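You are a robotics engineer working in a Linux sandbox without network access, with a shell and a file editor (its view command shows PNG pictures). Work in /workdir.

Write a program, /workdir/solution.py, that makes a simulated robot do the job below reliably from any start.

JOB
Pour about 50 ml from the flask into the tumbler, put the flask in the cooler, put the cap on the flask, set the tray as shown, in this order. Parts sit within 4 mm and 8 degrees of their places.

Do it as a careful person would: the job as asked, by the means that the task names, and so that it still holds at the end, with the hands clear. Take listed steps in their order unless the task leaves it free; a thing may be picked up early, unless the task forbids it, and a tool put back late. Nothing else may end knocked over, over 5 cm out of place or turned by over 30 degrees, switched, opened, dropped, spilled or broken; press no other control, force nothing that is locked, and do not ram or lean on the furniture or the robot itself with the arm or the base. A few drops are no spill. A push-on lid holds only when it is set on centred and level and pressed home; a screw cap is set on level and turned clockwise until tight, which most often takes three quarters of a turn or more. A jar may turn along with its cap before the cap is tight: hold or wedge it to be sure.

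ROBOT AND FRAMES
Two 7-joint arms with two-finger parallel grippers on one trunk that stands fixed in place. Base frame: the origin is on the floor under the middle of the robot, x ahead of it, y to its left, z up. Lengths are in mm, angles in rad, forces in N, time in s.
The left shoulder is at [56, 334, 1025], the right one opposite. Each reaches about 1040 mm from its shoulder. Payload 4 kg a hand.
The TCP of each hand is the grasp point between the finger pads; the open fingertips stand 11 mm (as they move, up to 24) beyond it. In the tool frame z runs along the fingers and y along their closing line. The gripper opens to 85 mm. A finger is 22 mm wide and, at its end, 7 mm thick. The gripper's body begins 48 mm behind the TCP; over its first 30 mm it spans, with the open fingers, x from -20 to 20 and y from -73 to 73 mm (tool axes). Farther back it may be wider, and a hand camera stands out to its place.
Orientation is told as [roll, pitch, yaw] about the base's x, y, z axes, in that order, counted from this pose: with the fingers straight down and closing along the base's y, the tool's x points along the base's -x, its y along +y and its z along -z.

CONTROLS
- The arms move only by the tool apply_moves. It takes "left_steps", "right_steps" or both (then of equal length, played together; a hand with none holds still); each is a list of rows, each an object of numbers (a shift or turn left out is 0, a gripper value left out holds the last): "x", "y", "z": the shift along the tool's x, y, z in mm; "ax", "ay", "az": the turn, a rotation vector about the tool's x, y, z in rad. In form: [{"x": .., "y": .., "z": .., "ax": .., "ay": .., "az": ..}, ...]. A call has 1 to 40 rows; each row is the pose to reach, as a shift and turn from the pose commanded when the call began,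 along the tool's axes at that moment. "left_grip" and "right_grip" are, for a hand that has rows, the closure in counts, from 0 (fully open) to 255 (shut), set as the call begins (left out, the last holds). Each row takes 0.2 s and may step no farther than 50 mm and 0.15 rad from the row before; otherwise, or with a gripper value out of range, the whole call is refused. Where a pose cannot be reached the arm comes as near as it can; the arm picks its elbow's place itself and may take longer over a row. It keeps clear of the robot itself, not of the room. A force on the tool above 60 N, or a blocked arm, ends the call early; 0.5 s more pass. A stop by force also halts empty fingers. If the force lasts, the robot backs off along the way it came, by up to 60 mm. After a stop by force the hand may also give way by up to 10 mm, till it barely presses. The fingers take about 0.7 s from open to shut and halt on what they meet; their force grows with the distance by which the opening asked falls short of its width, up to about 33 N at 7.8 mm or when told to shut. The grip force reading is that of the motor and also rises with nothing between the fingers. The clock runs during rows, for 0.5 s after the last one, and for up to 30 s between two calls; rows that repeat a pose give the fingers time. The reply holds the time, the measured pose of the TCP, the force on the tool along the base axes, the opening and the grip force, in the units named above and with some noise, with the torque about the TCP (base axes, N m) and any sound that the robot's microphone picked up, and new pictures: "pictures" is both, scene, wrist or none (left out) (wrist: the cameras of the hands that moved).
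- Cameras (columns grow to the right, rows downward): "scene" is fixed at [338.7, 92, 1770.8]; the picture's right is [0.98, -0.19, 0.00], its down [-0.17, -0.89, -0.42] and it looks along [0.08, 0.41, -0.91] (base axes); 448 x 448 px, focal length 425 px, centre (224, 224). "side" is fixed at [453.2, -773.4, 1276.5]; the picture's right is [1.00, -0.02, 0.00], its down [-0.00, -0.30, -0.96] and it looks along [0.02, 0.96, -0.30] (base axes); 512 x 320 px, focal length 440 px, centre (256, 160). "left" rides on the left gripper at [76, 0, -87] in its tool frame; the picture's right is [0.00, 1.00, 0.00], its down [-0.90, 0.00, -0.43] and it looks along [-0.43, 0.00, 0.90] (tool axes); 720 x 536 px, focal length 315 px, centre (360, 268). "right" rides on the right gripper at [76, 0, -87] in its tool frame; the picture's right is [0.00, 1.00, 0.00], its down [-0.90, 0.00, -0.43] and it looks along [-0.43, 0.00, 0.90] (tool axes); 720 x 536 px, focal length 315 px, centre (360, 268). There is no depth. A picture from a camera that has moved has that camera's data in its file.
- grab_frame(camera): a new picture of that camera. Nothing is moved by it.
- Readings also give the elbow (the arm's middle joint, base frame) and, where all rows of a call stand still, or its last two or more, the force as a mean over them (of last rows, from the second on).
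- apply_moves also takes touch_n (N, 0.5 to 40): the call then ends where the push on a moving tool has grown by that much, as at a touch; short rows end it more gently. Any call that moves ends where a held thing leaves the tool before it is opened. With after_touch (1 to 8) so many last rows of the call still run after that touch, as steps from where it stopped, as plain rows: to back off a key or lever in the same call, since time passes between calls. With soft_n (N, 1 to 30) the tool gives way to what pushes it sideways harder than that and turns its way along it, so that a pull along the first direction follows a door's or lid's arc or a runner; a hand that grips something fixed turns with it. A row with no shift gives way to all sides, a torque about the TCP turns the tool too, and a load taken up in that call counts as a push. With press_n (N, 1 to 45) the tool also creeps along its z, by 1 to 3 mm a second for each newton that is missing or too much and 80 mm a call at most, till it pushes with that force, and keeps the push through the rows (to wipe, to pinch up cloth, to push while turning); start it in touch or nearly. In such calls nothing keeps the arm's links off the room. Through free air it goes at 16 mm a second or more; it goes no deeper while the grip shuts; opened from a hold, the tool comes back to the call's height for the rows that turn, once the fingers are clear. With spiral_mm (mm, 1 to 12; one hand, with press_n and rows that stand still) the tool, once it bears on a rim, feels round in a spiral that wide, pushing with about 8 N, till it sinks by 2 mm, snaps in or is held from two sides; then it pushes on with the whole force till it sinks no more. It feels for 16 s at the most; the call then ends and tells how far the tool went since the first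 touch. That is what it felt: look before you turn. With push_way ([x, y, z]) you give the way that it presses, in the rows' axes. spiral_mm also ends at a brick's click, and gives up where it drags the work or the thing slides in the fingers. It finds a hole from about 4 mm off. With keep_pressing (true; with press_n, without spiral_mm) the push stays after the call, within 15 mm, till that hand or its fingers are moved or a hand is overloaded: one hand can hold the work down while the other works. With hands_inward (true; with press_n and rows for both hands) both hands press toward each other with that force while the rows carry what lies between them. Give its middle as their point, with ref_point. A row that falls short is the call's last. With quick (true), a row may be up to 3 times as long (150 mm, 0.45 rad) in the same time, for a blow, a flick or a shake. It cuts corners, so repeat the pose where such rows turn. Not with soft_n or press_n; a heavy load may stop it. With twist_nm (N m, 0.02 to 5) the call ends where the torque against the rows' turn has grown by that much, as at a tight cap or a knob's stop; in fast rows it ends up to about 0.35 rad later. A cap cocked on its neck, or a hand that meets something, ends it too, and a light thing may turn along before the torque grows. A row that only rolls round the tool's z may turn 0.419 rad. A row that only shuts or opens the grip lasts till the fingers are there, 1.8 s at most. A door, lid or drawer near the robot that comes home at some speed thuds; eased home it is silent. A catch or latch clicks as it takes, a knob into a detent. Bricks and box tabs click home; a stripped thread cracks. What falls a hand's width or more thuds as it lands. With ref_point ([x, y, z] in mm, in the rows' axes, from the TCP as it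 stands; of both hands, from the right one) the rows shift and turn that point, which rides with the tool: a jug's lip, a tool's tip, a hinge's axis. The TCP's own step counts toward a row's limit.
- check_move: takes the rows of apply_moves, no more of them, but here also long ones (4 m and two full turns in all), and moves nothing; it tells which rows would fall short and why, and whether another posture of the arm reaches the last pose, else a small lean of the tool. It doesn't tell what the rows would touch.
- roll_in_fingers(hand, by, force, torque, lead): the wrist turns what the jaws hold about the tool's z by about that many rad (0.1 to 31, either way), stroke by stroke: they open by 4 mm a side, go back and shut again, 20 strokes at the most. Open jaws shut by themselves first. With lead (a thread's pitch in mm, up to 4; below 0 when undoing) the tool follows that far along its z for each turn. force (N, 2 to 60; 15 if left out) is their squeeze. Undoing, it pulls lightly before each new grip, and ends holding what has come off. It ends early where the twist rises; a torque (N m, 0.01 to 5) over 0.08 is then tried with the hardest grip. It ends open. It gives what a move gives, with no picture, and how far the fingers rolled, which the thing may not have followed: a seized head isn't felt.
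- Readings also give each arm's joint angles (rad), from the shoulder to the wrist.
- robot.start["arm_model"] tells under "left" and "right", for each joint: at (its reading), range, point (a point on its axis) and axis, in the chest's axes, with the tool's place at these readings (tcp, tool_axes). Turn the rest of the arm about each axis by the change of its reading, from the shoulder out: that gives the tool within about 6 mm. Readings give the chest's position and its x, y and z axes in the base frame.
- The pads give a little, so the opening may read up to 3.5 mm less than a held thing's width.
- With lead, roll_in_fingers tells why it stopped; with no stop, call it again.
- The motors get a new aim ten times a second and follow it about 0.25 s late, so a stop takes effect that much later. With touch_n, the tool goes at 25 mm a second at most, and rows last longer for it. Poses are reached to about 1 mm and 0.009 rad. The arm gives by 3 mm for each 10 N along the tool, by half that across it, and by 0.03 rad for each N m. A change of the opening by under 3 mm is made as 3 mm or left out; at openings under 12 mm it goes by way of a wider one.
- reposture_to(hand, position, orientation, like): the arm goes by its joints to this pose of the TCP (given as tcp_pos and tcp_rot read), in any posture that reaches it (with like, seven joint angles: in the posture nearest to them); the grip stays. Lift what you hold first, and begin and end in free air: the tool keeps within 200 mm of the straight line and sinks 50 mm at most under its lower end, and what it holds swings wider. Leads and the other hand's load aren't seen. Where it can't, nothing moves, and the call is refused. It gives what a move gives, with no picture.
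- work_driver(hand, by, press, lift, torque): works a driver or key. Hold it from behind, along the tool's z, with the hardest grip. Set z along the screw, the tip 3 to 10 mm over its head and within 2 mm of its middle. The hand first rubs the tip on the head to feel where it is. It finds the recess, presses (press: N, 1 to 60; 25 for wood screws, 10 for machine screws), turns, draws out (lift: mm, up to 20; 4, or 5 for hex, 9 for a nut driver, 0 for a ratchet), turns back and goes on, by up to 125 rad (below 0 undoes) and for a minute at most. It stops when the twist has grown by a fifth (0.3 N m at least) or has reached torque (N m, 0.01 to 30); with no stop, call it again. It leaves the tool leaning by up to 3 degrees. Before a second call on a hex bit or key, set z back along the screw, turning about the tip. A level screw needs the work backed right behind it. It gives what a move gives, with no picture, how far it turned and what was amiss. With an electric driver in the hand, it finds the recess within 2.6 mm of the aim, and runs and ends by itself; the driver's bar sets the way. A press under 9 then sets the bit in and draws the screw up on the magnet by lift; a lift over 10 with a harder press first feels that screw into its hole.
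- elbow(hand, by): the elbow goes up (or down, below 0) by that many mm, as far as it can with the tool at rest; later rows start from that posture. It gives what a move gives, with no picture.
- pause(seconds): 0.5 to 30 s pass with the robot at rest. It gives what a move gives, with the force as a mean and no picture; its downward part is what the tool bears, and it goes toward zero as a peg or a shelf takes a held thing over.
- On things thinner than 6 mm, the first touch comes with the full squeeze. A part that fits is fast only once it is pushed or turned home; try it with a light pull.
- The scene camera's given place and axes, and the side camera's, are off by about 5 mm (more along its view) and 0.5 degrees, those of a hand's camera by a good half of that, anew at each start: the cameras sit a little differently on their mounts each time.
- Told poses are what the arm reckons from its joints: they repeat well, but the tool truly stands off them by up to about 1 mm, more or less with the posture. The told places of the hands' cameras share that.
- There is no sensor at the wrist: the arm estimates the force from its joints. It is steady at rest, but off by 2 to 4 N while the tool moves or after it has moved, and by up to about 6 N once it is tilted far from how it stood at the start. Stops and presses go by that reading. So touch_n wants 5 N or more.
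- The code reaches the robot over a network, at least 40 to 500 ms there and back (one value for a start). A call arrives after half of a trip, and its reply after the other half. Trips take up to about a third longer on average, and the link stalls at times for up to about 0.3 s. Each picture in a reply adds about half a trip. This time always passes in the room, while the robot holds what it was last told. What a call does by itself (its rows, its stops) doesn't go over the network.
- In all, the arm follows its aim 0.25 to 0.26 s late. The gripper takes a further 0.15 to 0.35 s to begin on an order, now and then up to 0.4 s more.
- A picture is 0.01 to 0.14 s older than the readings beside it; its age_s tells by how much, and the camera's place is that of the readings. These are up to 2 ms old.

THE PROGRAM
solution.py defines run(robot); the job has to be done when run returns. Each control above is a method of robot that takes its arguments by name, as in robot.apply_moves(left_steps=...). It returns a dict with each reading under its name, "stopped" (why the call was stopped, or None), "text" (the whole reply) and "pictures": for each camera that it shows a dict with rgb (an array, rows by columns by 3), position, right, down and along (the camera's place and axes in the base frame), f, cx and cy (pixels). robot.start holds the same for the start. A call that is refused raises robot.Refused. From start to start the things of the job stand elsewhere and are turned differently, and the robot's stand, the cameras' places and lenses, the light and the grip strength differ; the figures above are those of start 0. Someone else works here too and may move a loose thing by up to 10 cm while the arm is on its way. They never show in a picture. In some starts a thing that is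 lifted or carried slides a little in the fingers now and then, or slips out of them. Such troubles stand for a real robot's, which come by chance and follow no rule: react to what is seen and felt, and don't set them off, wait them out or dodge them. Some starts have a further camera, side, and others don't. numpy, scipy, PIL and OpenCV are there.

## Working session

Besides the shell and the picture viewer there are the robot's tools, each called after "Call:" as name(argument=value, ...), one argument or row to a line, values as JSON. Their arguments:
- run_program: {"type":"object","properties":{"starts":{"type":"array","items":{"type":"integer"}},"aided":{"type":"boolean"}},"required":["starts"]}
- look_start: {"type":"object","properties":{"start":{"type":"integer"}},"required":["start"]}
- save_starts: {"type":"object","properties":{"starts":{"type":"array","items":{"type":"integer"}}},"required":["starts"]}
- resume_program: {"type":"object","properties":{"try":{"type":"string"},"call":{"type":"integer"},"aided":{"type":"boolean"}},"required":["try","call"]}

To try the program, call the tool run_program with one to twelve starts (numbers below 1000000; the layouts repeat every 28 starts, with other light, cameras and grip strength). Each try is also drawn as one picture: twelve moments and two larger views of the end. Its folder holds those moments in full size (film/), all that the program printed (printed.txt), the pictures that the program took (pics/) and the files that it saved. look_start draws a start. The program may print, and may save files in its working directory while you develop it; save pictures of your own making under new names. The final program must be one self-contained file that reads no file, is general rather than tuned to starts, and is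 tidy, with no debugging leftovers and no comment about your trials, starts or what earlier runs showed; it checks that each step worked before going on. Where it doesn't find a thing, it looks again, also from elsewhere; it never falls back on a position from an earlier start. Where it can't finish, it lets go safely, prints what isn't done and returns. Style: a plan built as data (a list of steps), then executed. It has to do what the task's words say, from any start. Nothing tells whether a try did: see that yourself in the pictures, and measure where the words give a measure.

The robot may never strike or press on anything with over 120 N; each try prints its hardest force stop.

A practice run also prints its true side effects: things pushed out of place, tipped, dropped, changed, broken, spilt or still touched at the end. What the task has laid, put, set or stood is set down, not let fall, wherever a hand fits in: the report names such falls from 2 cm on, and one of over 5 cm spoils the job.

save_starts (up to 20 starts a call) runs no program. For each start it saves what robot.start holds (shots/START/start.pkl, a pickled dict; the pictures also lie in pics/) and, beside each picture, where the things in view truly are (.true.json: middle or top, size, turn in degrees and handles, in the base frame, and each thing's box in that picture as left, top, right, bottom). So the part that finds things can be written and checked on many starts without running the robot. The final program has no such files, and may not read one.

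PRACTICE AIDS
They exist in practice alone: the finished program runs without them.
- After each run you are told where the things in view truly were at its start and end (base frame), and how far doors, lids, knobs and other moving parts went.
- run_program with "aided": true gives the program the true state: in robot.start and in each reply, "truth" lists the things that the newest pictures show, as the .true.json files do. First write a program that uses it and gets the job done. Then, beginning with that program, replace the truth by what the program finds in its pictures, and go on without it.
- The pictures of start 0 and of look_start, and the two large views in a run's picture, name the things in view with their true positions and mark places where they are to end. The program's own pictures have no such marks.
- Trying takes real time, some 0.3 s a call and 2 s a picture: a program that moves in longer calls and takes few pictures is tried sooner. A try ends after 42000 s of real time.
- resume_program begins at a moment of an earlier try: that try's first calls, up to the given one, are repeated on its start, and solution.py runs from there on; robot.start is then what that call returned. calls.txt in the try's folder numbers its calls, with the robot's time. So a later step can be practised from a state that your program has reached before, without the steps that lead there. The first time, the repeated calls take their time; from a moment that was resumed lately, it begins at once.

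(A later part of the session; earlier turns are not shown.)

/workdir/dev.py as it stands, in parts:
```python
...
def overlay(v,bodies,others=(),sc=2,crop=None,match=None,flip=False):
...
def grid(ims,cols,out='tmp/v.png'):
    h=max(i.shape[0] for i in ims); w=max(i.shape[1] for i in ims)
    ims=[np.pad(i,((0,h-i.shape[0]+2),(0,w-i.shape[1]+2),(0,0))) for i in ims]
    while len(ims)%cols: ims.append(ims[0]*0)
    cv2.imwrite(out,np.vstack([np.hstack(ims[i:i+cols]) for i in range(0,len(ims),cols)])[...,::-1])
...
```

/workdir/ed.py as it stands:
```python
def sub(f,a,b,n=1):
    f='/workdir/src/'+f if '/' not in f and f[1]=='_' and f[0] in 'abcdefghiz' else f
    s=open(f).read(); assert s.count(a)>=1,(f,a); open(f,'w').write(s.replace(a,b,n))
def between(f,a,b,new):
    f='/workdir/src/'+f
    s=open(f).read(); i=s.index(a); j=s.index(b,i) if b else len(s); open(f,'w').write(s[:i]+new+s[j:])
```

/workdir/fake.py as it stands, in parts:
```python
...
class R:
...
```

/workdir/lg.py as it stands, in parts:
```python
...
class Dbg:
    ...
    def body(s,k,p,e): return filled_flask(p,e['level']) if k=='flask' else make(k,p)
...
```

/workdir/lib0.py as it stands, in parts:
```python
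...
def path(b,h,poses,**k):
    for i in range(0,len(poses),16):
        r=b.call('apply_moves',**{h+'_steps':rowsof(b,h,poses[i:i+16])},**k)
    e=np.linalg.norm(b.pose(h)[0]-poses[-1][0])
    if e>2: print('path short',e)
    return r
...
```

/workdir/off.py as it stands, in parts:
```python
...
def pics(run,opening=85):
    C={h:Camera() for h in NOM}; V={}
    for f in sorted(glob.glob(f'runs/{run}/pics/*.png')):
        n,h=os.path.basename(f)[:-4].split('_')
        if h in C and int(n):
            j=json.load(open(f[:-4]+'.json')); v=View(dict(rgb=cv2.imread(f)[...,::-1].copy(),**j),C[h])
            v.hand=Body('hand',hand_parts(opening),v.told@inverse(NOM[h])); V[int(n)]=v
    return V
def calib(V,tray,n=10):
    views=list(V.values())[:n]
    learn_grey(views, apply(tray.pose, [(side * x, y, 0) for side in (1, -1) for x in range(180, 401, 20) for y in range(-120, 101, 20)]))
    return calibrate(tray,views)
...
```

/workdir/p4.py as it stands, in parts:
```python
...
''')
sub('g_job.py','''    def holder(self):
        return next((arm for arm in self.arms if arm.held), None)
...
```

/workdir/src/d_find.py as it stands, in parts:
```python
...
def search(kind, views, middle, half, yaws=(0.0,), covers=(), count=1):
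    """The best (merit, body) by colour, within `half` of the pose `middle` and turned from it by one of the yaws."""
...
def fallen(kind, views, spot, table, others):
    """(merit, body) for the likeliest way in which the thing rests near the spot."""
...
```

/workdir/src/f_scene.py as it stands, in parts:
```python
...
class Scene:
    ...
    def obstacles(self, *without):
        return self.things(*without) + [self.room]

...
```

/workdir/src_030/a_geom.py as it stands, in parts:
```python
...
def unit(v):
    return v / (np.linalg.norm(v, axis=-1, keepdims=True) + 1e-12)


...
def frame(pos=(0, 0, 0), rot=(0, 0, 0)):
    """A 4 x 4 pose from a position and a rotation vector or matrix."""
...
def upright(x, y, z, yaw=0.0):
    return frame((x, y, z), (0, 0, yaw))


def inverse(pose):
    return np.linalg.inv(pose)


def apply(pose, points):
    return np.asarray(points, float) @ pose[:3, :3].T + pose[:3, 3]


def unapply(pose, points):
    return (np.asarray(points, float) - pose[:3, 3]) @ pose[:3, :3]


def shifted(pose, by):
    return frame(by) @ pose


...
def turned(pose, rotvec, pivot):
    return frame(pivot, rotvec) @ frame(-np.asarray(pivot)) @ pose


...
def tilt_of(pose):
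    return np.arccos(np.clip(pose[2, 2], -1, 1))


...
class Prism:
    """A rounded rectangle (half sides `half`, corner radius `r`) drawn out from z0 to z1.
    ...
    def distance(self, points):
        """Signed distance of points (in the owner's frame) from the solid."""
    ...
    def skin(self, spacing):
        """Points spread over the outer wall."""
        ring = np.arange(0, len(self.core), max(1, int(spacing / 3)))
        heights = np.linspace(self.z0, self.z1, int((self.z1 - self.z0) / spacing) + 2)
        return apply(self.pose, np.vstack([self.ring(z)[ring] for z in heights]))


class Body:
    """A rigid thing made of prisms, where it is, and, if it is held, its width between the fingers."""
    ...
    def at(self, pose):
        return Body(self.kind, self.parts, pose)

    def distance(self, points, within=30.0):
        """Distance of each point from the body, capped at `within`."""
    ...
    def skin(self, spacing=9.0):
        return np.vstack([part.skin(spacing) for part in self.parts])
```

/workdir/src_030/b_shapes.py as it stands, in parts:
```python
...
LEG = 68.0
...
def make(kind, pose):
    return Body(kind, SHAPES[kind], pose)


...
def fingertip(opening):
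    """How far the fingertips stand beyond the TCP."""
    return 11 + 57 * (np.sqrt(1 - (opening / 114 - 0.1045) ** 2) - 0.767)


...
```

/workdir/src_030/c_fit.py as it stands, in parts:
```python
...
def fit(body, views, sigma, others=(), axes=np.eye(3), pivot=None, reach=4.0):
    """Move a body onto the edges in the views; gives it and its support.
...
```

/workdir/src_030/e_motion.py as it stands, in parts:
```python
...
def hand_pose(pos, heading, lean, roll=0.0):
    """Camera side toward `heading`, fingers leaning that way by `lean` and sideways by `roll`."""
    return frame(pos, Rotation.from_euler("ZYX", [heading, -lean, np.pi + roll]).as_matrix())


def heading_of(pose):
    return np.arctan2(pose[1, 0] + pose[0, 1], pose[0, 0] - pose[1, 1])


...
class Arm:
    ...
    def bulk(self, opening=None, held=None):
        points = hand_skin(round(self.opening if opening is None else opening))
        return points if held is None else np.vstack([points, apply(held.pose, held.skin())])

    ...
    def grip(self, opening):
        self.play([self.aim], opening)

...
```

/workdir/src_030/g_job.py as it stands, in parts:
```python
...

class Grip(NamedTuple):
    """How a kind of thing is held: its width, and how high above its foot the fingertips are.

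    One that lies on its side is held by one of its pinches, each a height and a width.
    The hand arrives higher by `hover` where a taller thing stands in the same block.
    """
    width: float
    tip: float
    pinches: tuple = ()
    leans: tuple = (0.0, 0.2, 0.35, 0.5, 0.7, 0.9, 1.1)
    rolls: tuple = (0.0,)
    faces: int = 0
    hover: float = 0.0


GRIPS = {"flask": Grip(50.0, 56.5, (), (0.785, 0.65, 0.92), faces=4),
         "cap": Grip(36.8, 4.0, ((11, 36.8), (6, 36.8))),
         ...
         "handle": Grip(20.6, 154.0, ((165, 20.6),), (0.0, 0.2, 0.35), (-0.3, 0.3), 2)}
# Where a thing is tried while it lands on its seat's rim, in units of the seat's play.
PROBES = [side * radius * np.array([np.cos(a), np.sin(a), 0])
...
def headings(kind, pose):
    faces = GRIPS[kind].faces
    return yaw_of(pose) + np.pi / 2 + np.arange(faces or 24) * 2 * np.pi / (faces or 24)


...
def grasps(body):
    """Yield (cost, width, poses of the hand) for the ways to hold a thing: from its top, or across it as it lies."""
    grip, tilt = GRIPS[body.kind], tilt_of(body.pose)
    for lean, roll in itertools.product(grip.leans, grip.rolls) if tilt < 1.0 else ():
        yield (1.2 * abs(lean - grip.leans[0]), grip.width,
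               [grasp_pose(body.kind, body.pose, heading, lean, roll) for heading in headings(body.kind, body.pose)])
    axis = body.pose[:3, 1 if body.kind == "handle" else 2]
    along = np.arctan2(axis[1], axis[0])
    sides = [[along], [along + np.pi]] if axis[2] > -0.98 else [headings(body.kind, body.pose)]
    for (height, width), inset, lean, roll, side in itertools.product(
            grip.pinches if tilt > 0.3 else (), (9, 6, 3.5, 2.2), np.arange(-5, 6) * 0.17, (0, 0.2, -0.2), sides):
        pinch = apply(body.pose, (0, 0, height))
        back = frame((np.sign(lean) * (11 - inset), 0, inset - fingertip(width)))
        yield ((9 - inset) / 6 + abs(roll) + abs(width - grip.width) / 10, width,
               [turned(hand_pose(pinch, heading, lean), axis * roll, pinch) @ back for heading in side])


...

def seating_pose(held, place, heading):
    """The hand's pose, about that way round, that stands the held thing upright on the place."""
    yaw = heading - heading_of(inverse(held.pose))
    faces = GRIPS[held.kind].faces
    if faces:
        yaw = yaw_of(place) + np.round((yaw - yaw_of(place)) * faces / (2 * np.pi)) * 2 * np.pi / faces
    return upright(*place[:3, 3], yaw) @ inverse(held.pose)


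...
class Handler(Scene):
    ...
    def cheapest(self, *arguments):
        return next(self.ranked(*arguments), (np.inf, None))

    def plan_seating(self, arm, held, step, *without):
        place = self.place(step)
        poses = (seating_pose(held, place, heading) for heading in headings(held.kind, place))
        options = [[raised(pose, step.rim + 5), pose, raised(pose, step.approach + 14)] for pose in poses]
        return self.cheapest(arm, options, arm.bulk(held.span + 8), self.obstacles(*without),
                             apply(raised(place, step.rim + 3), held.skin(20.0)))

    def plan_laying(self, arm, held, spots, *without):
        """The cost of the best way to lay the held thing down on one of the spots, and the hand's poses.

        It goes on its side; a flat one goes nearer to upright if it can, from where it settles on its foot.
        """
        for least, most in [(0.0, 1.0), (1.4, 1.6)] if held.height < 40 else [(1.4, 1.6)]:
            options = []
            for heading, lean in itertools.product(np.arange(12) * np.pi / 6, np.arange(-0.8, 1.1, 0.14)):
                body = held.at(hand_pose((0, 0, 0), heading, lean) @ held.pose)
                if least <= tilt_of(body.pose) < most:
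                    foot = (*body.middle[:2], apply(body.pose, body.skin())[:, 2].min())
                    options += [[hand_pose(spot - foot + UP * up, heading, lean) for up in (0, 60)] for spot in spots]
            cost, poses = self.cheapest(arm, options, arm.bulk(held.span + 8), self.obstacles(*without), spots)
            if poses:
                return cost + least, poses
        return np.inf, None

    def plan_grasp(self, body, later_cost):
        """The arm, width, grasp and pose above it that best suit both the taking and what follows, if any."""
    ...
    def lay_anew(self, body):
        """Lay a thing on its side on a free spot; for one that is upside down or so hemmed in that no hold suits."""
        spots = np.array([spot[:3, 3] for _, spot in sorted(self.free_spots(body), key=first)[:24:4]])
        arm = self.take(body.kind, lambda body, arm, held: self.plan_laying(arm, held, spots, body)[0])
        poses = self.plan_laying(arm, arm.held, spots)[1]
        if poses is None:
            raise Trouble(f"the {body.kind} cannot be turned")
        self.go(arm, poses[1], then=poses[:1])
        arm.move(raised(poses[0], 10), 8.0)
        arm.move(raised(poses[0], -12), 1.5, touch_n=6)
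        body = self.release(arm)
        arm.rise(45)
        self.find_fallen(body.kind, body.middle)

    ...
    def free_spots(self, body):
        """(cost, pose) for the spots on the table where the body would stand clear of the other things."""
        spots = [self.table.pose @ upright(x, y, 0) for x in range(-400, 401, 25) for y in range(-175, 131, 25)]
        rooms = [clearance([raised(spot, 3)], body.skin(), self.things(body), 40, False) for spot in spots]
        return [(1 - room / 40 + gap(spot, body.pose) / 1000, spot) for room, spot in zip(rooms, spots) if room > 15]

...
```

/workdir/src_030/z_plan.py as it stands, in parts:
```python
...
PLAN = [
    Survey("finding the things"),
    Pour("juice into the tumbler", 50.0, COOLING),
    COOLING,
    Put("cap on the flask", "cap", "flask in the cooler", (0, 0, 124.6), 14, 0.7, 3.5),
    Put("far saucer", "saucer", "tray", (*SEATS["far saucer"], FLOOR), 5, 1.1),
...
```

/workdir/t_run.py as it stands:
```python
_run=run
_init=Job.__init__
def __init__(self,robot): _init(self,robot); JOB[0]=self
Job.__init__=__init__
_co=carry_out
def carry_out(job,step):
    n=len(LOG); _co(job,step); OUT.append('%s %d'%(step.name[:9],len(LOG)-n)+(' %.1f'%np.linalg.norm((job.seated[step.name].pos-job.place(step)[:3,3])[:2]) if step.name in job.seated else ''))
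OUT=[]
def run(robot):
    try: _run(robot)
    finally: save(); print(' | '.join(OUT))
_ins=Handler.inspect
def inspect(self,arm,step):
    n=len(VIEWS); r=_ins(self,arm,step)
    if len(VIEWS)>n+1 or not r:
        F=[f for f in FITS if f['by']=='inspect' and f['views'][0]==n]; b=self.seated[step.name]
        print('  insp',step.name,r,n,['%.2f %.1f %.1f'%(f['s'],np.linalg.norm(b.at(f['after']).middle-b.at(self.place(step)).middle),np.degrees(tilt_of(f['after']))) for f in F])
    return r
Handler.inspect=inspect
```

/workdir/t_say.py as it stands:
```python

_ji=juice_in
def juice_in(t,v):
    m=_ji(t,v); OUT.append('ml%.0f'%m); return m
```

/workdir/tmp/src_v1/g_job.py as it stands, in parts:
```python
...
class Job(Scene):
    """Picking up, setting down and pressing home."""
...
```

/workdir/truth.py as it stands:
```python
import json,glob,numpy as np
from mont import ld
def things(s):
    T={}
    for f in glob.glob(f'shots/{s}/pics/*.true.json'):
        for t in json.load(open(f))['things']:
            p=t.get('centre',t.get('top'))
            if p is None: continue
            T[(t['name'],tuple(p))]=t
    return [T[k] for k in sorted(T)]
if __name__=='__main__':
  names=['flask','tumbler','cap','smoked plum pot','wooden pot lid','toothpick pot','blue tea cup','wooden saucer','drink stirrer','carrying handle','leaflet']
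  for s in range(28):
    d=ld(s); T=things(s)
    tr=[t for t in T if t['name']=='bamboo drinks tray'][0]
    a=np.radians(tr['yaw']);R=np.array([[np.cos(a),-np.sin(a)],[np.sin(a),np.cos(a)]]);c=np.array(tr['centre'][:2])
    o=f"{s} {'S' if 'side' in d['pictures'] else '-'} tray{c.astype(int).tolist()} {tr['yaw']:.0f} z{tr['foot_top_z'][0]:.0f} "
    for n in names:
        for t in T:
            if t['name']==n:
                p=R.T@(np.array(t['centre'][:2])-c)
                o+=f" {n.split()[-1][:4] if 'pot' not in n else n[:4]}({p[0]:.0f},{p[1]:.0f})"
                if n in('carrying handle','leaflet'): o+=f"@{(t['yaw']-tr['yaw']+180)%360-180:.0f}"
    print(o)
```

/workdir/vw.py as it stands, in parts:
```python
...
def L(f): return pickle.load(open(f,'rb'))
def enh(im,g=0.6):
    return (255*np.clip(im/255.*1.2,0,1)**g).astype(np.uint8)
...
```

View /workdir/runs/032_start262/film.png

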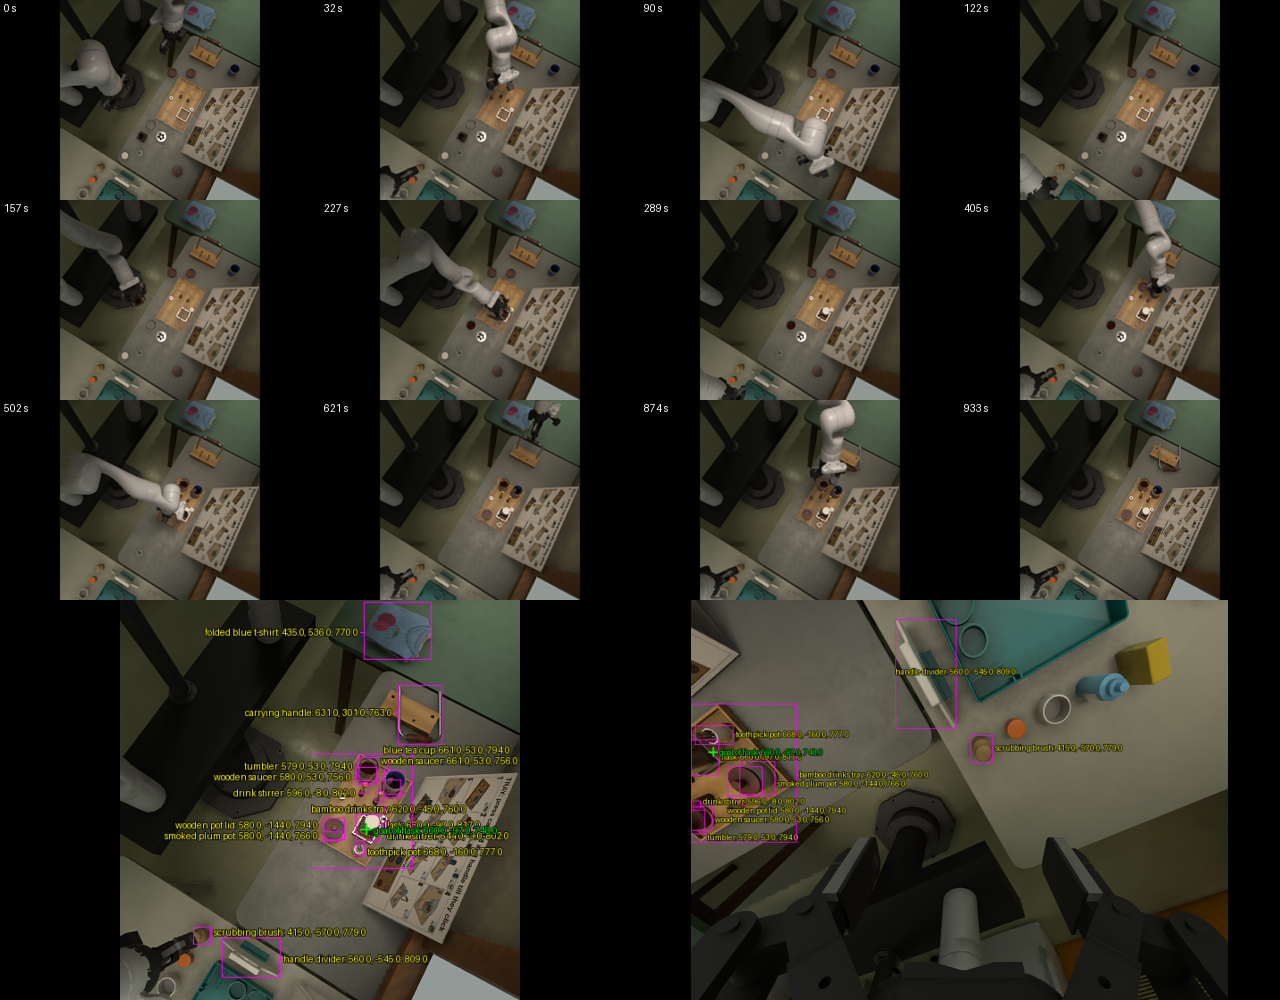

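```bash
cd /workdir && python - <<'E'
from dev import *
F=[f'runs/032_start262/pics/{n}_left.png' for n in (407,410,413,416,426,429,434,446,463,466,469,562)]
ims=[]
for f in F:
    im=cv2.resize(enh(cv2.imread(f)[...,::-1].copy()),None,fx=.55,fy=.55,interpolation=cv2.INTER_AREA)[::-1,::-1].copy(); cv2.putText(im,os.path.basename(f)[:-4],(3,15),0,.5,(255,255,0),1); ims.append(im)
grid(ims,3)
E
cat lg.py; sed -n 335,385p runs/032_start262/calls.txt | tr '\n' ';'; sed -n 60,246p src/a_geom.py
```

```text
from dev import *
import sys
np.set_printoptions(precision=2)
class Dbg:
    def __init__(s,r):
        s.r=r; d=L(f'runs/{r}/dbg.pkl'); s.log,s.views,s.fits=d['log'],d['views'],d['fits']
    def view(s,i):
        e=s.views[i]; c=Camera(); c.mount=e['mount']; c.grey=e['grey']; T=e['told']
        v=View(dict(rgb=cv2.imdecode(e['png'],1),position=T[:3,3],right=T[:3,0],down=T[:3,1],along=T[:3,2],f=e['f'],cx=e['centre'][0]+.5,cy=e['centre'][1]+.5),c,Body('hand',hand_parts(round(e['open'],1)),e['hand']))
        v.things=[s.body(k,p,e) for k,p in e['things']]; v.held=e['held'] and s.body(e['held'][0],e['hand']@e['held'][1],e); return v
    def body(s,k,p,e): return filled_flask(p,e['level']) if k=='flask' else make(k,p)
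    def show(s,a,b):
        for e in s.log[a:b]:
            by=[x for x in e['by'] if x not in('play','follow','call','view','<module>')][-2:]
            o=f"{e['n']} {e['arm'][0]} {'/'.join(by)} "
            if e['control']=='grab_frame':
                i=[k for k,v in enumerate(s.views) if v['n']==e['n']]; o+=f'view{i}'
                for f in s.fits:
                    if f['views']==i: d=inverse(f['before'])@f['after']; o+=f" {f['kind']} {f['s']:.2f} {f['after'][:3,3]-f['before'][:3,3]} {np.degrees(np.linalg.norm(rotvec_of(d))):.1f}d"
            else: o+=f"{e['control'] if e['control']!='apply_moves' else ''} {e['opt'] or ''} {e['pose'][:3,3]} w{e['open']} F{e['force']} {e['extra'] or ''}"
            print(o)
    def pics(s,idx,cols=3,sc=.9,crop=None,over=True):
        ims=[]
        for i in idx:
            v=s.view(i); F=[f for f in s.fits if f['views']==[i]]
            B=[s.body(f['kind'],f['after'],s.views[i]) for f in F if f['kind']!='tray'][-1:] if over else []
            im=overlay(v,B,[t for t in v.things if not B or gap(t.pose,B[0].pose)>9],sc=sc,crop=crop,flip=True); cv2.putText(im,str(i),(5,20),0,.7,(255,255,0),2); ims.append(im)
        grid(ims,cols)
if __name__=='__main__':
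    D=Dbg(sys.argv[1]); a=list(map(int,sys.argv[2:]))
    for x,y in zip(a[::2],a[1::2]): D.show(x,y)
335 595.3 s apply_moves;336 597.5 s apply_moves;337 597.5 s grab_frame;338 598.0 s check_move;339 603.8 s apply_moves;340 603.9 s grab_frame;341 605.0 s apply_moves;342 607.1 s apply_moves;343 607.2 s grab_frame;344 608.3 s apply_moves;345 614.0 s apply_moves;346 614.1 s grab_frame;347 615.3 s apply_moves;348 616.7 s apply_moves;349 616.8 s grab_frame;350 617.5 s check_move;351 621.3 s apply_moves;352 621.4 s grab_frame;353 622.4 s apply_moves;354 625.0 s apply_moves;355 625.0 s grab_frame;356 626.5 s apply_moves;357 628.6 s apply_moves;358 628.7 s grab_frame;359 629.7 s check_move;360 631.1 s apply_moves;361 631.9 s apply_moves;362 633.6 s apply_moves;363 633.7 s check_move;364 635.3 s apply_moves;365 635.4 s grab_frame;366 635.5 s check_move;367 638.7 s apply_moves;368 638.8 s grab_frame;369 638.9 s check_move;370 640.5 s apply_moves;371 640.6 s grab_frame;372 640.8 s check_move;373 648.3 s apply_moves;374 648.4 s grab_frame;375 659.2 s reposture_to;376 661.2 s reposture_to;377 666.1 s reposture_to;378 673.9 s reposture_to;379 680.5 s reposture_to;380 683.5 s reposture_to;381 683.7 s check_move;382 686.3 s apply_moves;383 686.3 s grab_frame;384 686.5 s check_move;385 689.5 s apply_moves;    return frame(pivot, rotvec) @ frame(-np.asarray(pivot)) @ pose


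def rotvec_of(matrix):
    return Rotation.from_matrix(matrix[:3, :3]).as_rotvec()


def yaw_of(pose):
    return np.arctan2(pose[1, 0], pose[0, 0])


def tilt_of(pose):
    return np.arccos(np.clip(pose[2, 2], -1, 1))


def gap(a, b):
    return np.linalg.norm(a[:3, 3] - b[:3, 3])


class Prism:
    """A rounded rectangle (half sides `half`, corner radius `r`) drawn out from z0 to z1.

    With no sides it is a cylinder or cone, with no radius a box, with a `wall` hollow.
    `edges` names the lines that show in a picture: t top, i inner top, f inner foot,
    b bottom, s sides. In capitals they show only where a dark wall meets a bright level face.
    d is the rim of a dark top. They show only to an eye that is off the axis by an angle within `seen`.
    """

    def __init__(self, z0, z1, r=0.0, r_top=None, half=(0, 0), wall=None, at=(0, 0), rot=(0, 0, 0),
                 lift=0.0, edges="tbs", clear=False, seen=(0, 4)):
        self.z0, self.z1, self.r = z0, z1, r
        self.slope = 0.0 if r_top is None else (r_top - r) / (z1 - z0)
        self.half = np.array(half, float)
        self.wall, self.edges, self.clear, self.seen = wall, edges, clear, seen
        self.pose = frame((*at, lift), rot)
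        self.middle = apply(self.pose, (0, 0, (z0 + z1) / 2))
        self.reach = np.hypot(np.hypot(*half) + max(r, r_top or 0), (z1 - z0) / 2)
        self.core, self.normal = self._contour()

    def _contour(self):
        core, normal = [], []
        signs = np.array([(1, 1), (-1, 1), (-1, -1), (1, -1), (1, 1)])
        for k in range(4):
            a, b = signs[k] * self.half, signs[k + 1] * self.half
            count = int(np.ceil(self.r ** 0.5 * 2.5))
            for t in (np.arange(count) + 0.5) / max(count, 1):
                core.append(a)
                normal.append((k + t) * np.pi / 2)
            count = int(np.linalg.norm(b - a) ** 0.7 * 0.9)
            for t in (np.arange(count) + 0.5) / max(count, 1):
                core.append(a + t * (b - a))
                normal.append((k + 1) * np.pi / 2)
        normal = np.array(normal)
        return np.c_[core, np.zeros(len(core))], np.c_[np.cos(normal), np.sin(normal), 0 * normal]

    def radius(self, z):
        return self.r + self.slope * (z - self.z0)

    def ring(self, z, inset=0.0):
        return self.core + self.normal * (self.radius(z) - inset) + UP * z

    def outside(self, p):
        qx, qy = np.abs(p[..., 0]) - self.half[0], np.abs(p[..., 1]) - self.half[1]
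        flat = np.hypot(np.maximum(qx, 0), np.maximum(qy, 0)) + np.minimum(np.maximum(qx, qy), 0)
        return flat - self.radius(np.clip(p[..., 2], self.z0, self.z1))

    def distance(self, points):
        """Signed distance of points (in the owner's frame) from the solid."""
        p = unapply(self.pose, points)
        side = self.outside(p)
        if self.wall:
            side = np.maximum(side, -side - self.wall)
        end = np.maximum(self.z0 - p[..., 2], p[..., 2] - self.z1)
        return np.hypot(np.maximum(side, 0), np.maximum(end, 0)) + np.minimum(np.maximum(side, end), 0)

    def hides(self, points, eye, margin):
        """Which points the solid, grown by margin, hides from the eye."""
        p = unapply(self.pose, points)
        d = unapply(self.pose, eye) - p
        dz = np.where(np.abs(d[:, 2]) < 1e-6, 1e-6, d[:, 2])
        ta, tb = (self.z0 - margin - p[:, 2]) / dz, (self.z1 + margin - p[:, 2]) / dz
        t0, t1 = np.maximum(np.minimum(ta, tb), 0), np.minimum(np.maximum(ta, tb), 1)
        flat = np.hypot(d[:, 0], d[:, 1]) + 1e-9
        nearest = -(p[:, 0] * d[:, 0] + p[:, 1] * d[:, 1]) / flat ** 2
        span = (np.hypot(*self.half) + margin + 1) / flat
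        lo, hi = np.clip(nearest - span, t0, t1), np.clip(nearest + span, t0, t1)
        t = np.c_[t0, t1, lo[:, None] + (hi - lo)[:, None] * np.linspace(0, 1, 9 if self.half.any() else 3)]
        side = self.outside(p[:, None] + t[..., None] * d[:, None])
        hit = (t1 > t0) & (side.min(1) < margin)
        return hit & (side.max(1) > -self.wall - margin) if self.wall else hit

    def lines(self, eye):
        """Rows of (point, tangent, way to the brighter side or 0) on the lines seen from the eye."""
        eye = unapply(self.pose, eye)
        if not self.seen[0] <= np.arctan2(np.hypot(*eye[:2]), eye[2] - self.z1) <= self.seen[1]:
            return np.zeros((0, 9))
        along = np.cross(UP, self.normal)
        out = []
        for code in self.edges.replace("s", ""):
            inner, top = code in "iIfF", code in "tTiId"
            p = self.ring(self.z1 if top else self.z0, self.wall if inner else 0)
            outward = -self.normal if inner else self.normal
            facing = ((outward - UP * self.slope) * unit(eye - p)).sum(1)
            if code.isupper():
                keep, bright = facing > 0.12, -outward if top else outward
            else:
                open_end = eye[2] > self.z1 if top else eye[2] < self.z0
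                keep, bright = (facing > 0) | open_end | self.clear, outward * (code == "d")
            out.append(np.c_[p, along, bright][keep])
        if "s" in self.edges:
            count = max(2, int((self.z1 - self.z0) ** 0.7))
            z = self.z0 + (np.arange(count) + 0.5) / count * (self.z1 - self.z0)
            for corner in {(sx * self.half[0], sy * self.half[1]) for sx in (1, -1) for sy in (1, -1)}:
                d = eye[:2] - corner
                cosine = self.radius(eye[2]) / np.linalg.norm(d)
                for sign in (1, -1) if abs(cosine) < 0.98 else ():
                    angle = np.arctan2(d[1], d[0]) + sign * np.arccos(cosine)
                    n = np.array([np.cos(angle), np.sin(angle), 0])
                    if (n[:2] * corner >= 0).all():
                        p = np.array([*corner, 0]) + n * self.radius(z)[:, None] + UP * z[:, None]
                        out.append(np.c_[p, 0 * p + unit(UP + n * self.slope), 0 * p])
        rows = np.vstack(out + [np.zeros((0, 9))])
        rot = self.pose[:3, :3].T
        return np.c_[apply(self.pose, rows[:, :3]), rows[:, 3:6] @ rot, rows[:, 6:] @ rot]

    def skin(self, spacing):
        """Points spread over the outer wall."""
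        ring = np.arange(0, len(self.core), max(1, int(spacing / 3)))
        heights = np.linspace(self.z0, self.z1, int((self.z1 - self.z0) / spacing) + 2)
        return apply(self.pose, np.vstack([self.ring(z)[ring] for z in heights]))


class Body:
    """A rigid thing made of prisms, where it is, and, if it is held, its width between the fingers."""

    def __init__(self, kind, parts, pose, span=0.0):
        self.kind, self.parts, self.pose, self.span = kind, parts, pose, span

    @property
    def pos(self):
        return self.pose[:3, 3]

    @property
    def height(self):
        return self.skin()[:, 2].max()

    @property
    def middle(self):
        return apply(self.pose, (0, 0, self.height / 2))

    def at(self, pose):
        return Body(self.kind, self.parts, pose)

    def distance(self, points, within=30.0):
        """Distance of each point from the body, capped at `within`."""
        p = unapply(self.pose, points)
        out = np.full(p.shape[:-1], within)
        for part in self.parts:
            near = ((p - part.middle) ** 2).sum(-1) < (part.reach + within) ** 2
            if near.any():
                out[near] = np.minimum(out[near], part.distance(p[near]))
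        return out

    def hides(self, points, eye, margin):
        p, eye = unapply(self.pose, points), unapply(self.pose, eye)
        ray = unit(p - eye)
        hidden = np.zeros(len(p), bool)
        for part in self.parts:
            to = part.middle - eye
            near = (to @ to - (ray @ to) ** 2 < (part.reach + 3) ** 2) & ~hidden
            if not part.clear and near.any():
                hidden[near] = part.hides(p[near], eye, margin)
        return hidden

    def lines(self, eye, others=()):
        """The body's lines in the base frame, without what it or the others hide."""
        local_eye = unapply(self.pose, eye)
        rows = np.vstack([part.lines(local_eye) for part in self.parts])
        rot = self.pose[:3, :3].T
        rows = np.c_[apply(self.pose, rows[:, :3]), rows[:, 3:6] @ rot, rows[:, 6:] @ rot]
        rows = rows[~self.hides(rows[:, :3], eye, -0.25)]
        for other in others:
            rows = rows[~other.hides(rows[:, :3], eye, 1.5)]
        return rows

    def skin(self, spacing=9.0):
        return np.vstack([part.skin(spacing) for part in self.parts])
```

View /workdir/tmp/v.png

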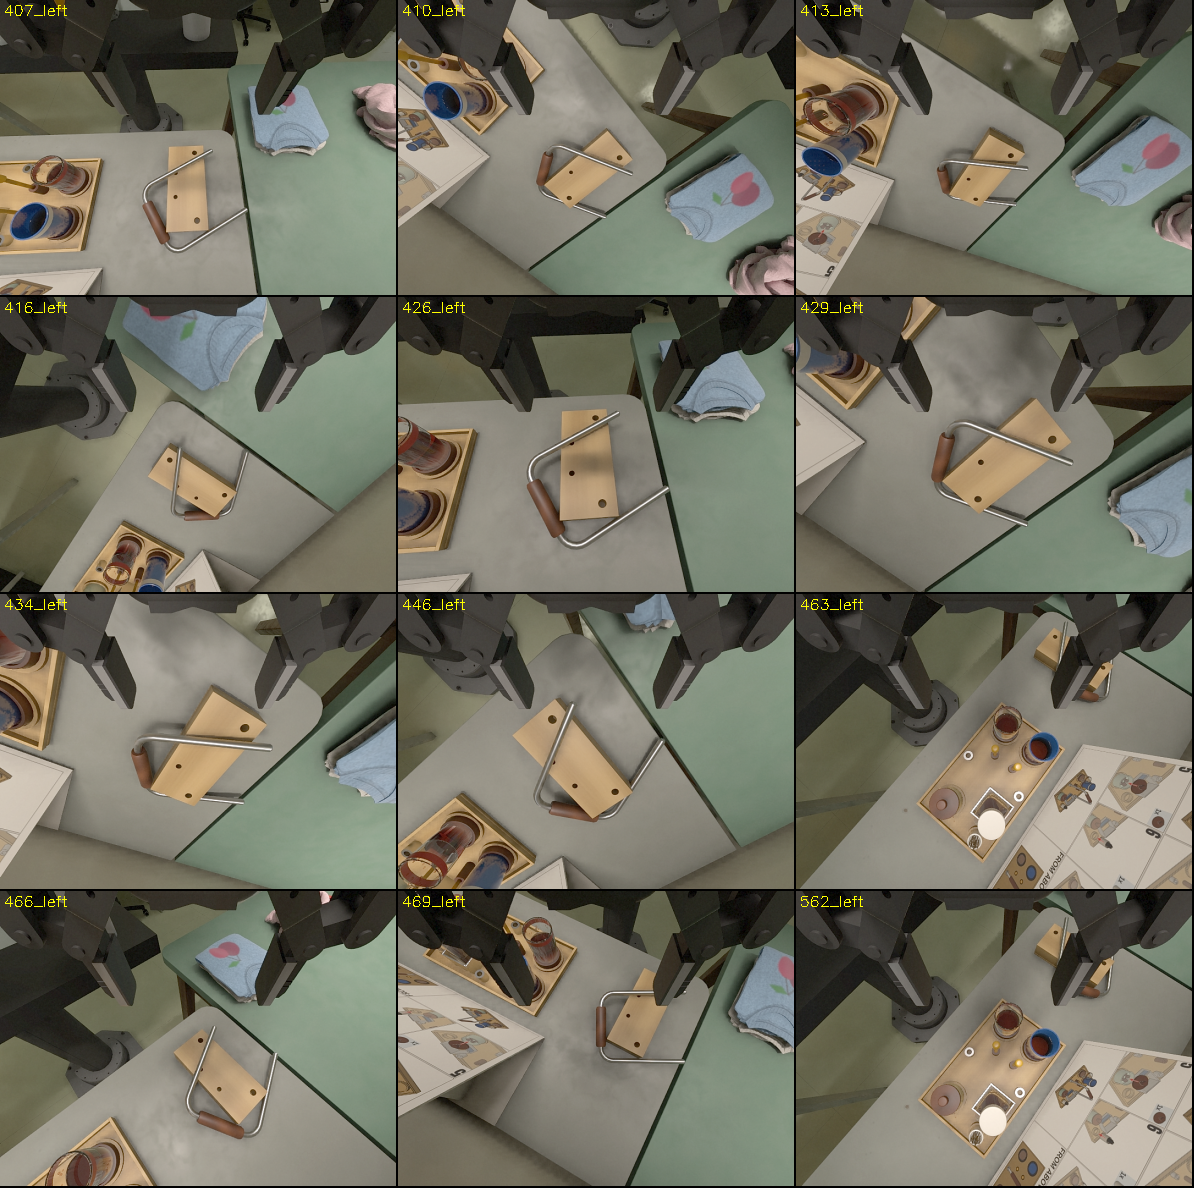

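```bash
cd /workdir && cat gg4.py | head -40; cat fake.py | head -30; cat > h262.py <<'E'
from off import *
V=pics('032_start262'); tray,s=calib(V,make('tray',upright(620,-45,740,np.radians(-90)))); print(s,tray.pos)
views=list(V.values())[:10]
table=search("table", views, tray.pose @ upright(0, 50, 0), (90, 90), np.linspace(-0.28, 0.28, 29))[0][1]
leaf=search("leaflet", views, tray.pose @ upright(0, 140, 0), (130, 70), np.linspace(-0.28, 0.28, 29))[0][1]
W=[V[k] for k in (407,413,426,429,434,446)]
block,s=fit(make('block',upright(600,292,740,np.radians(90))),W,(4,4,0,0,0,.05),reach=8.); print(s,block.pos)
m,h=fallen('handle',W,np.array([631,301,763.]),table,[tray,leaf,block]); print(m,h.middle,np.degrees(tilt_of(h.pose)),apply(h.pose,(0,0,165)))
pickle.dump((tray.pose,table.pose,leaf.pose,block.pose,h.pose),open('tmp/h262.pkl','wb'))
for y in range(-42,43,14): print(y,block.distance(apply(h.pose,[(0,y,165)]),99)-10.3,apply(h.pose,(0,y,165))[2]-740)
grid([overlay(v,[h,block],[h,block],sc=1.2,crop=420,flip=True) for v in W],3)
E
python h262.py
```

```text
from dev import *
def load(f):
    G,pose,C,VV=L(f); views=[]
    for p,g,h in VV:
        c=Camera(); c.grey=g; views.append(View(p,c,Body('hand',hand_parts(85),h)))
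    return pose,C,views
def contrast(body,views,cap):
    T=[Trace(v,body,[],1) for v in views]
    return np.concatenate([np.minimum(t.strength[:,2:-2].max(1),cap) for t in T]).mean()/cap
def step(body,views):
    out=[]
    for v in views:
        part=body.parts[0]; ins,outs=(v.sample(v.tones[...,0],v.project(apply(body.pose,part.ring(0,i)))[None])[0] for i in (2.5,-2.5))
        out.append(np.clip(outs-ins,-.5,.5))
    return np.mean(out)
if __name__=='__main__':
  for f in sorted(glob.glob('tmp/g_0*.pkl')):
    pose,C,views=load(f); o=f[12:-4]
    for name,fn in (('sup',lambda s,b:s),('c.06',lambda s,b:contrast(b,views,.06)),('step',lambda s,b:step(b,views))):
        R=sorted(((fn(s,make('juice',p)),p[2,3]-740) for s,p in C),reverse=True); far=[r for r in R if abs(r[1]-R[0][1])>7]
        o+=' | %s %.0f:%.2f %.0f:%.2f'%(name,R[0][1],R[0][0],far[0][1],far[0][0])
    print(o)
"""planner-only dry run on all layouts"""
import sys,time,pickle
import dev
from dev import *
import truth
class R:
    class Refused(Exception): pass
    def __init__(s,n):
        s.start=pickle.load(open(f'shots/{n}/start.pkl','rb')); s.P={h:tool_pose(s.start,h) for h in('left','right')}; s.w={h:85. for h in s.P}; s.rows=0; s.job=None; s.low=99
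    def rep(s):
        o={'stopped':None,'text':'','heard':'snap'}
        for h,P in s.P.items():
            o[h+'_tcp_pos']=P[:3,3].copy(); o[h+'_tcp_rot']=Rotation.from_matrix(P[:3,:3]@np.diag([-1.,1,-1])).as_euler('xyz'); o[h+'_grip_width']=s.w[h]; o[h+'_joint angles']=[0,1,0,1,0,1,0]; o[h+'_elbow']=[0,0,2000]
        return o
    def apply_moves(s,**k):
        for h in s.P:
            if h+'_steps' in k:
                r=k[h+'_steps']; s.rows+=len(r); assert len(r)<=40; last=np.eye(4)
                for x in r:
                    T=frame([x[c] for c in 'xyz'],[x['a'+c] for c in 'xyz'])
                    if stride(last,T,50,.15)>1: raise s.Refused('step')
                    last=T
                s.P[h]=s.P[h]@T
                if h+'_grip' in k: s.w[h]=85.7-.337*k[h+'_grip'] if k[h+'_grip']<250 else s.want
        return s.rep()
    def check_move(s,**k): return s.rep()
    def reposture_to(s,hand,position,orientation,like):
        s.P[hand]=tool_pose({hand+'_tcp_pos':position,hand+'_tcp_rot':orientation},hand); return s.rep()
def setup(n):
    r=R(n); j=Job(r); T=truth.things(n); B=truebodies(T); seen=[]
0.9247827736976117 [619.41 -44.59 740.  ]
0.6082748070631188 [599.29 292.71 740.  ]
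1.0083245071185212 [630.68 301.77 763.83] 94.19600117442234 [666.   233.17 758.17]
-42 [6.7] 8.644198184158768
-28 [-0.3] 11.820763199798762
-14 [4.7] 14.997328215438642
0 [10.7] 18.173893231078637
14 [17.7] 21.35045824671863
28 [23.7] 24.52702326235851
42 [30.7] 27.703588277998506
```

```bash
cd /workdir && cp -r src src_032 && python - <<'E'
from ed import *
sub('g_job.py','''class Grip(NamedTuple):
    """How a kind of thing is held: its width, and how high above its foot the fingertips are.

    One that lies on its side is held by one of its pinches, each a height and a width.
''','''class Pinch(NamedTuple):
    """A place on a thing, above and beside its foot, where it is that wide and runs along that axis of its own."""
    height: float
    width: float
    aside: float = 0.0
    axis: int = 2


class Grip(NamedTuple):
    """How a kind of thing is held: its width, and how high above its foot the fingertips are.

    One that lies on its side is held by one of its pinches.
''')
between('g_job.py','GRIPS = {','# Where a thing is tried','''BAR_PINCHES = tuple(Pinch(165, 20.6, aside, 1) for aside in (0, -28, 28))
LEG_PINCHES = tuple(Pinch(height, 9.4, aside) for height in (115, 60) for aside in (-LEG, LEG))
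GRIPS = {"flask": Grip(50.0, 56.5, (), (0.785, 0.65, 0.92), faces=4),
         "cap": Grip(36.8, 4.0, (Pinch(11, 36.8), Pinch(6, 36.8))),
         "saucer": Grip(57.4, 7.0, (Pinch(12, 57.4), Pinch(5, 57.4))),
         "cup": Grip(53.5, 48.0),
         "tumbler": Grip(53.2, 48.0),
         "pot": Grip(57.0, 14.0, (Pinch(26, 57.0),)),
         "lid": Grip(17.2, 15.0, (Pinch(25, 17.2), Pinch(10, 57.2))),
         "picks": Grip(27.0, 20.0, (Pinch(30, 27.0),)),
         "stirrer": Grip(12.2, 87.0, (Pinch(97, 12.2), Pinch(72, 6.5), Pinch(55, 6.5)), hover=65.0),
         "handle": Grip(20.6, 154.0, BAR_PINCHES + LEG_PINCHES, (0.0, 0.2, 0.35), (-0.3, 0.3), 2)}
''')
between('g_job.py','    axis = body.pose[:3, 1 if body.kind','def seating_pose(','''    for pinch in grip.pinches if tilt > 0.3 else ():
        spot, axis = apply(body.pose, (0, pinch.aside, pinch.height)), body.pose[:3, pinch.axis]
        along = np.arctan2(axis[1], axis[0])
        sides = [[along], [along + np.pi]] if axis[2] > -0.98 else [headings(body.kind, body.pose)]
        odd = abs(pinch.width - grip.width) / 10 + abs(pinch.aside) / 50
        for inset, lean, roll, side in itertools.product((9, 6, 3.5, 2.2), np.arange(-5, 6) * 0.17, (0, 0.2, -0.2),
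                                                         sides):
            back = frame((np.sign(lean) * (11 - inset), 0, inset - fingertip(pinch.width)))
            yield (odd + (9 - inset) / 6 + abs(roll), pinch.width,
                   [turned(hand_pose(spot, heading, lean), axis * roll, spot) @ back for heading in side])


def by_leg(held):
    """Whether this is the handle, held by a leg: that serves to lay it elsewhere, but not to seat it."""
    return held.kind == "handle" and held.span < GRIPS["handle"].width


def gripped(body, hand, width):
    """The body in the tool frame, once the pads have centred it and lie flat on it."""
    pose = inverse(hand) @ (upright(*body.pos, heading_of(hand)) if body.kind == "flask" else body.pose)
    held = Body(body.kind, body.parts, pose, width)
    if not by_leg(held):
        pinch = apply(pose, (0, 0, GRIPS[body.kind].tip + 11))
        if body.kind == "handle":
            pose = turned(pose, np.cross(pose[:3, 1], unit(pose[:3, 1] * (1, 0, 1))), pinch)
        held.pose = shifted(pose, (0, -pinch[1], 0))
    return held


''')
sub('g_job.py','''    def plan_seating(self, arm, held, step, *without):
        place = self.place(step)
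''','''    def plan_seating(self, arm, held, step, *without):
        if by_leg(held):
            return np.inf, None
        place = self.place(step)
''')
sub('g_job.py','''for up in (0, 60)] for spot in spots]
            cost, poses = self.cheapest(arm, options, arm.bulk(held.span + 8), self.obstacles(*without), spots)''','''for up in (1, 60)] for spot in spots]
            cost, poses = self.cheapest(arm, options, arm.bulk(held.span + 8, held), self.obstacles(*without), spots)''')
sub('g_job.py','''        spots = np.array([spot[:3, 3] for _, spot in sorted(self.free_spots(body), key=first)[:24:4]])
''','''        disc = Body("room", [Prism(0, 10, np.ptp(body.skin(), axis=0).max() / 2)], upright(*body.middle))
        spots = np.array([spot[:3, 3] for _, spot in sorted(self.free_spots(disc), key=first)[:24:4]])
''')
E
sed -n 30,70p fake.py; cat > h262b.py <<'E'
from dev import *
import time,truth
exec(open('fake.py').read().split('def setup')[0].split('import truth')[1])
tp,tb,lf,bl,hp=L('tmp/h262.pkl')
def job():
    j=Job(R(10)); j.tray=make('tray',tp); j.table=make('table',tb); j.leaflet=make('leaflet',lf); j.room=make('neighbours',tb); j.loose=[make('block',bl),make('handle',hp)]
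    for s in PLAN[2:-1]: j.seated[s.name]=make(s.kind,j.place(s))
    return j
j=job(); h=j.loose[1]; step=PLAN[-1]
t=time.time(); p=j.plan_grasp(h,lambda arm,held:j.plan_seating(arm,held,step,h)[0]); print(time.time()-t, p and (p[0].name,p[1],unapply(h.pose,p[2][:3,3])))
GRIPS['handle']=GRIPS['handle']._replace(pinches=BAR_PINCHES[:1]+LEG_PINCHES)
t=time.time(); p=j.plan_grasp(h,lambda arm,held:j.plan_seating(arm,held,step,h)[0]); print(time.time()-t, p and (p[0].name,p[1],unapply(h.pose,p[2][:3,3])))
disc = Body("room", [Prism(0, 10, np.ptp(h.skin(), axis=0).max() / 2)], upright(*h.middle))
spots = np.array([spot[:3, 3] for _, spot in sorted(j.free_spots(disc), key=first)[:24:4]]); print(unapply(tb,spots))
t=time.time(); p=j.plan_grasp(h,lambda arm,held:j.plan_laying(arm,held,spots,h)[0]); print(time.time()-t, p and (p[0].name,p[1],unapply(h.pose,p[2][:3,3])))
if p:
    held=gripped(h,p[2],p[1]); c,P=j.plan_laying(p[0],held,spots,h); b=held.at(P[0]@held.pose); print(c,unapply(tb,b.middle),b.pose[:3,:3])
E
python h262b.py
```

```text
    r=R(n); j=Job(r); T=truth.things(n); B=truebodies(T); seen=[]
    for b in B:
        if not any(o.kind==b.kind and gap(o.pose,b.pose)<8 for o in seen): seen.append(b)
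    j.tray=[b for b in seen if b.kind=='tray'][0]; j.loose=[b for b in seen if b.kind not in('tray','block')]
    h=[b for b in j.loose if b.kind=='handle'][0]; st=[b for b in j.loose if b.kind=='stirrer'][0]
    if unapply(h.pose,st.pos)[0]<0: h.pose=h.pose@upright(0,0,0,np.pi)
    j.loose.append(make('block',h.pose@upright(18,0,-5)))
    tb,lf,cap=L('tmp/rooms.pkl')[n]
    if n in(22,23): tb=tb@upright(0,-15 if n==22 else -35,0)
    if n in(20,22): lf=tb@upright(8,70,0)
    j.table=make('table',tb); j.room=make('neighbours',tb); j.leaflet=make('leaflet',lf)
    if not any(b.kind=='cap' for b in j.loose): j.loose.append(make('cap',cap))
    for k in set(LOOSE):
      while sum(b.kind==k for b in j.loose)<LOOSE.count(k):
        if k!='cap': print('missing',k)
        c=[make(k,j.tray.pose@upright(x,y,0)) for x in range(190,400,20) for y in range(-130,120,20)]
        j.loose.append(max(c,key=lambda b:min(85,min(gap(b.pose,o.pose) for o in j.loose))))
    reach={a:np.linalg.norm((a.shoulder-j.tray.pos)[:2]) for a in j.arms}; j.workers=[a for a in j.arms if reach[a]<=max(800,min(reach.values()))]
    j.level=65
    for a in j.arms: r.P[a.name]=a.home; a.state.update(r.rep()); a.aim=a.pose
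    return r,j
Arm.view=lambda s: type('V',(),dict(hand=Body('h',[],s.pose)))
def rest(s,a): s.robot.P[a.name]=a.home; a.state.update(s.robot.rep()); a.aim=a.pose
Job.rest=rest
Job.confirm=lambda *a,**k: True
Job.refit_tray=lambda *a,**k: True
Job.watch=lambda s,arm,*a: arm.view()
_co=Job.close_on
def close_on(s,arm,body,width,least): s.robot.want=width-1; s.note=f"{arm.name[0]}{np.degrees(np.arccos(min(1,-arm.pose[2,2]))):.0f}"; r=_co(s,arm,body,width,least); s.robot.want=0; return r
Job.close_on=close_on
_ch=Job.cheapest
def cheapest(s,*a):
    r=_ch(s,*a); s.cost=r[0]; return r
Job.cheapest=cheapest
_pg=Job.plan_grasp
def gauge(s):
    fl=s.nearest('flask'); arm=min(s.workers,key=lambda a:np.linalg.norm(a.shoulder-fl.pos)); own=np.arctan2(*(fl.pos-arm.shoulder)[1::-1])
    for t in(.9,-.9): s.look(fl.pos+UP*60,250,own+t,[arm],1.)
    return 135.
Job.gauge_flask=gauge
dev.print=lambda *a,**k: LINES.append(a[0]) if 'trying' in str(a[0]) else None
8.191885232925415 ('left', 20.6, array([ 14.61,  31.43, 166.83]))
19.670130491256714 None
[[-400.  125.   -0.]
 [ 300. -125.    0.]
 [ 325.  -75.    0.]
 [ 325. -150.    0.]
 [ 350.  -75.    0.]
 [ 350. -125.   -0.]]
58.951409578323364 ('left', 9.4, array([ 17.53, -63.9 ,  54.11]))
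1.6394984935677877 [324.98 -75.01  34.58] [[ 0.12 -0.86  0.49]
 [ 0.25 -0.46 -0.86]
 [ 0.96  0.22  0.16]]
```

```bash
cd /workdir && cat src/*.py t_dbg.py t_run.py t_say.py > solution.py && python -c "import ast;ast.parse(open('solution.py').read())"
```

```text
(no output)
```

Call:
run_program(
  starts=[262],
  aided=true,
)

```text
start 262: the program ran to its end; ended at 656 s after 370 calls; force stops 0; side effects: none; picture: runs/033_start262/film.png
truly, at the start (base frame, mm): flask middle [527.0, -320.0, 809.0], turned -179.0 degrees; tumbler middle [533.0, -241.0, 774.0], turned -3.0 degrees; cooler top [660.0, -97.0, 748.0], turned 90.0 degrees; bamboo drinks tray middle [620.0, -45.0, 760.0], turned -90.0 degrees; wooden saucer middle [477.0, 100.0, 748.0], turned -19.0 degrees; wooden saucer middle [579.0, 157.0, 748.0], turned -63.0 degrees; blue tea cup middle [789.0, 286.0, 774.0], turned 130.0 degrees; drink stirrer middle [576.0, 270.0, 799.0], turned -90.0 degrees; drink stirrer middle [624.0, 270.0, 799.0], turned -90.0 degrees; smoked plum pot middle [613.0, -265.0, 758.0], turned 71.0 degrees; toothpick pot middle [557.0, -398.0, 769.0], turned -167.0 degrees; wooden pot lid middle [782.0, -380.0, 755.0], turned 98.0 degrees; carrying handle middle [600.0, 310.0, 833.0], turned -90.0 degrees; drilled block middle [600.0, 292.0, 756.0], turned 0.0 degrees; cap middle [493.0, -453.0, 748.0], turned -117.0 degrees
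truly, at the end (base frame, mm): flask middle [661.0, -97.0, 817.0], turned -90.0 degrees; tumbler middle [578.0, 53.0, 794.0], turned 11.0 degrees; cooler top [660.0, -97.0, 748.0], turned 90.0 degrees; bamboo drinks tray middle [620.0, -45.0, 760.0], turned -90.0 degrees; wooden saucer middle [661.0, 52.0, 756.0], turned -92.0 degrees; wooden saucer middle [579.0, 53.0, 756.0], turned -78.0 degrees; blue tea cup middle [661.0, 53.0, 794.0], turned 100.0 degrees; drink stirrer middle [597.0, -8.0, 802.0], turned -1.0 degrees; drink stirrer middle [647.0, -8.0, 802.0], turned -180.0 degrees; smoked plum pot middle [580.0, -145.0, 766.0], turned 132.0 degrees; toothpick pot middle [668.0, -161.0, 777.0], turned -121.0 degrees; wooden pot lid middle [580.0, -145.0, 793.0], turned 83.0 degrees; carrying handle middle [620.0, -45.0, 836.0], turned -90.0 degrees; handle divider middle [560.0, -545.0, 809.0], turned -90.0 degrees; scrubbing brush middle [415.0, -570.0, 779.0], turned -90.0 degrees; folded blue t-shirt middle [435.0, 536.0, 770.0], turned -89.0 degrees
The tumbler holds about 47 ml.
finding t 37 | ml0 | ml35 | ml46 | ml47 | juice int 46 | flask in  12 1.4 | cap on th 37 0.0 | far sauce 24 0.4 | near sauc 21 0.4 | cup on th 21 0.8 | tumbler o 24 0.5 | plum pot 21 1.1 | lid on th 27 0.0 | toothpick 22 1.0 | far stirr 24 2.4 | near stir 22 1.0 | handle 28 0.0
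```

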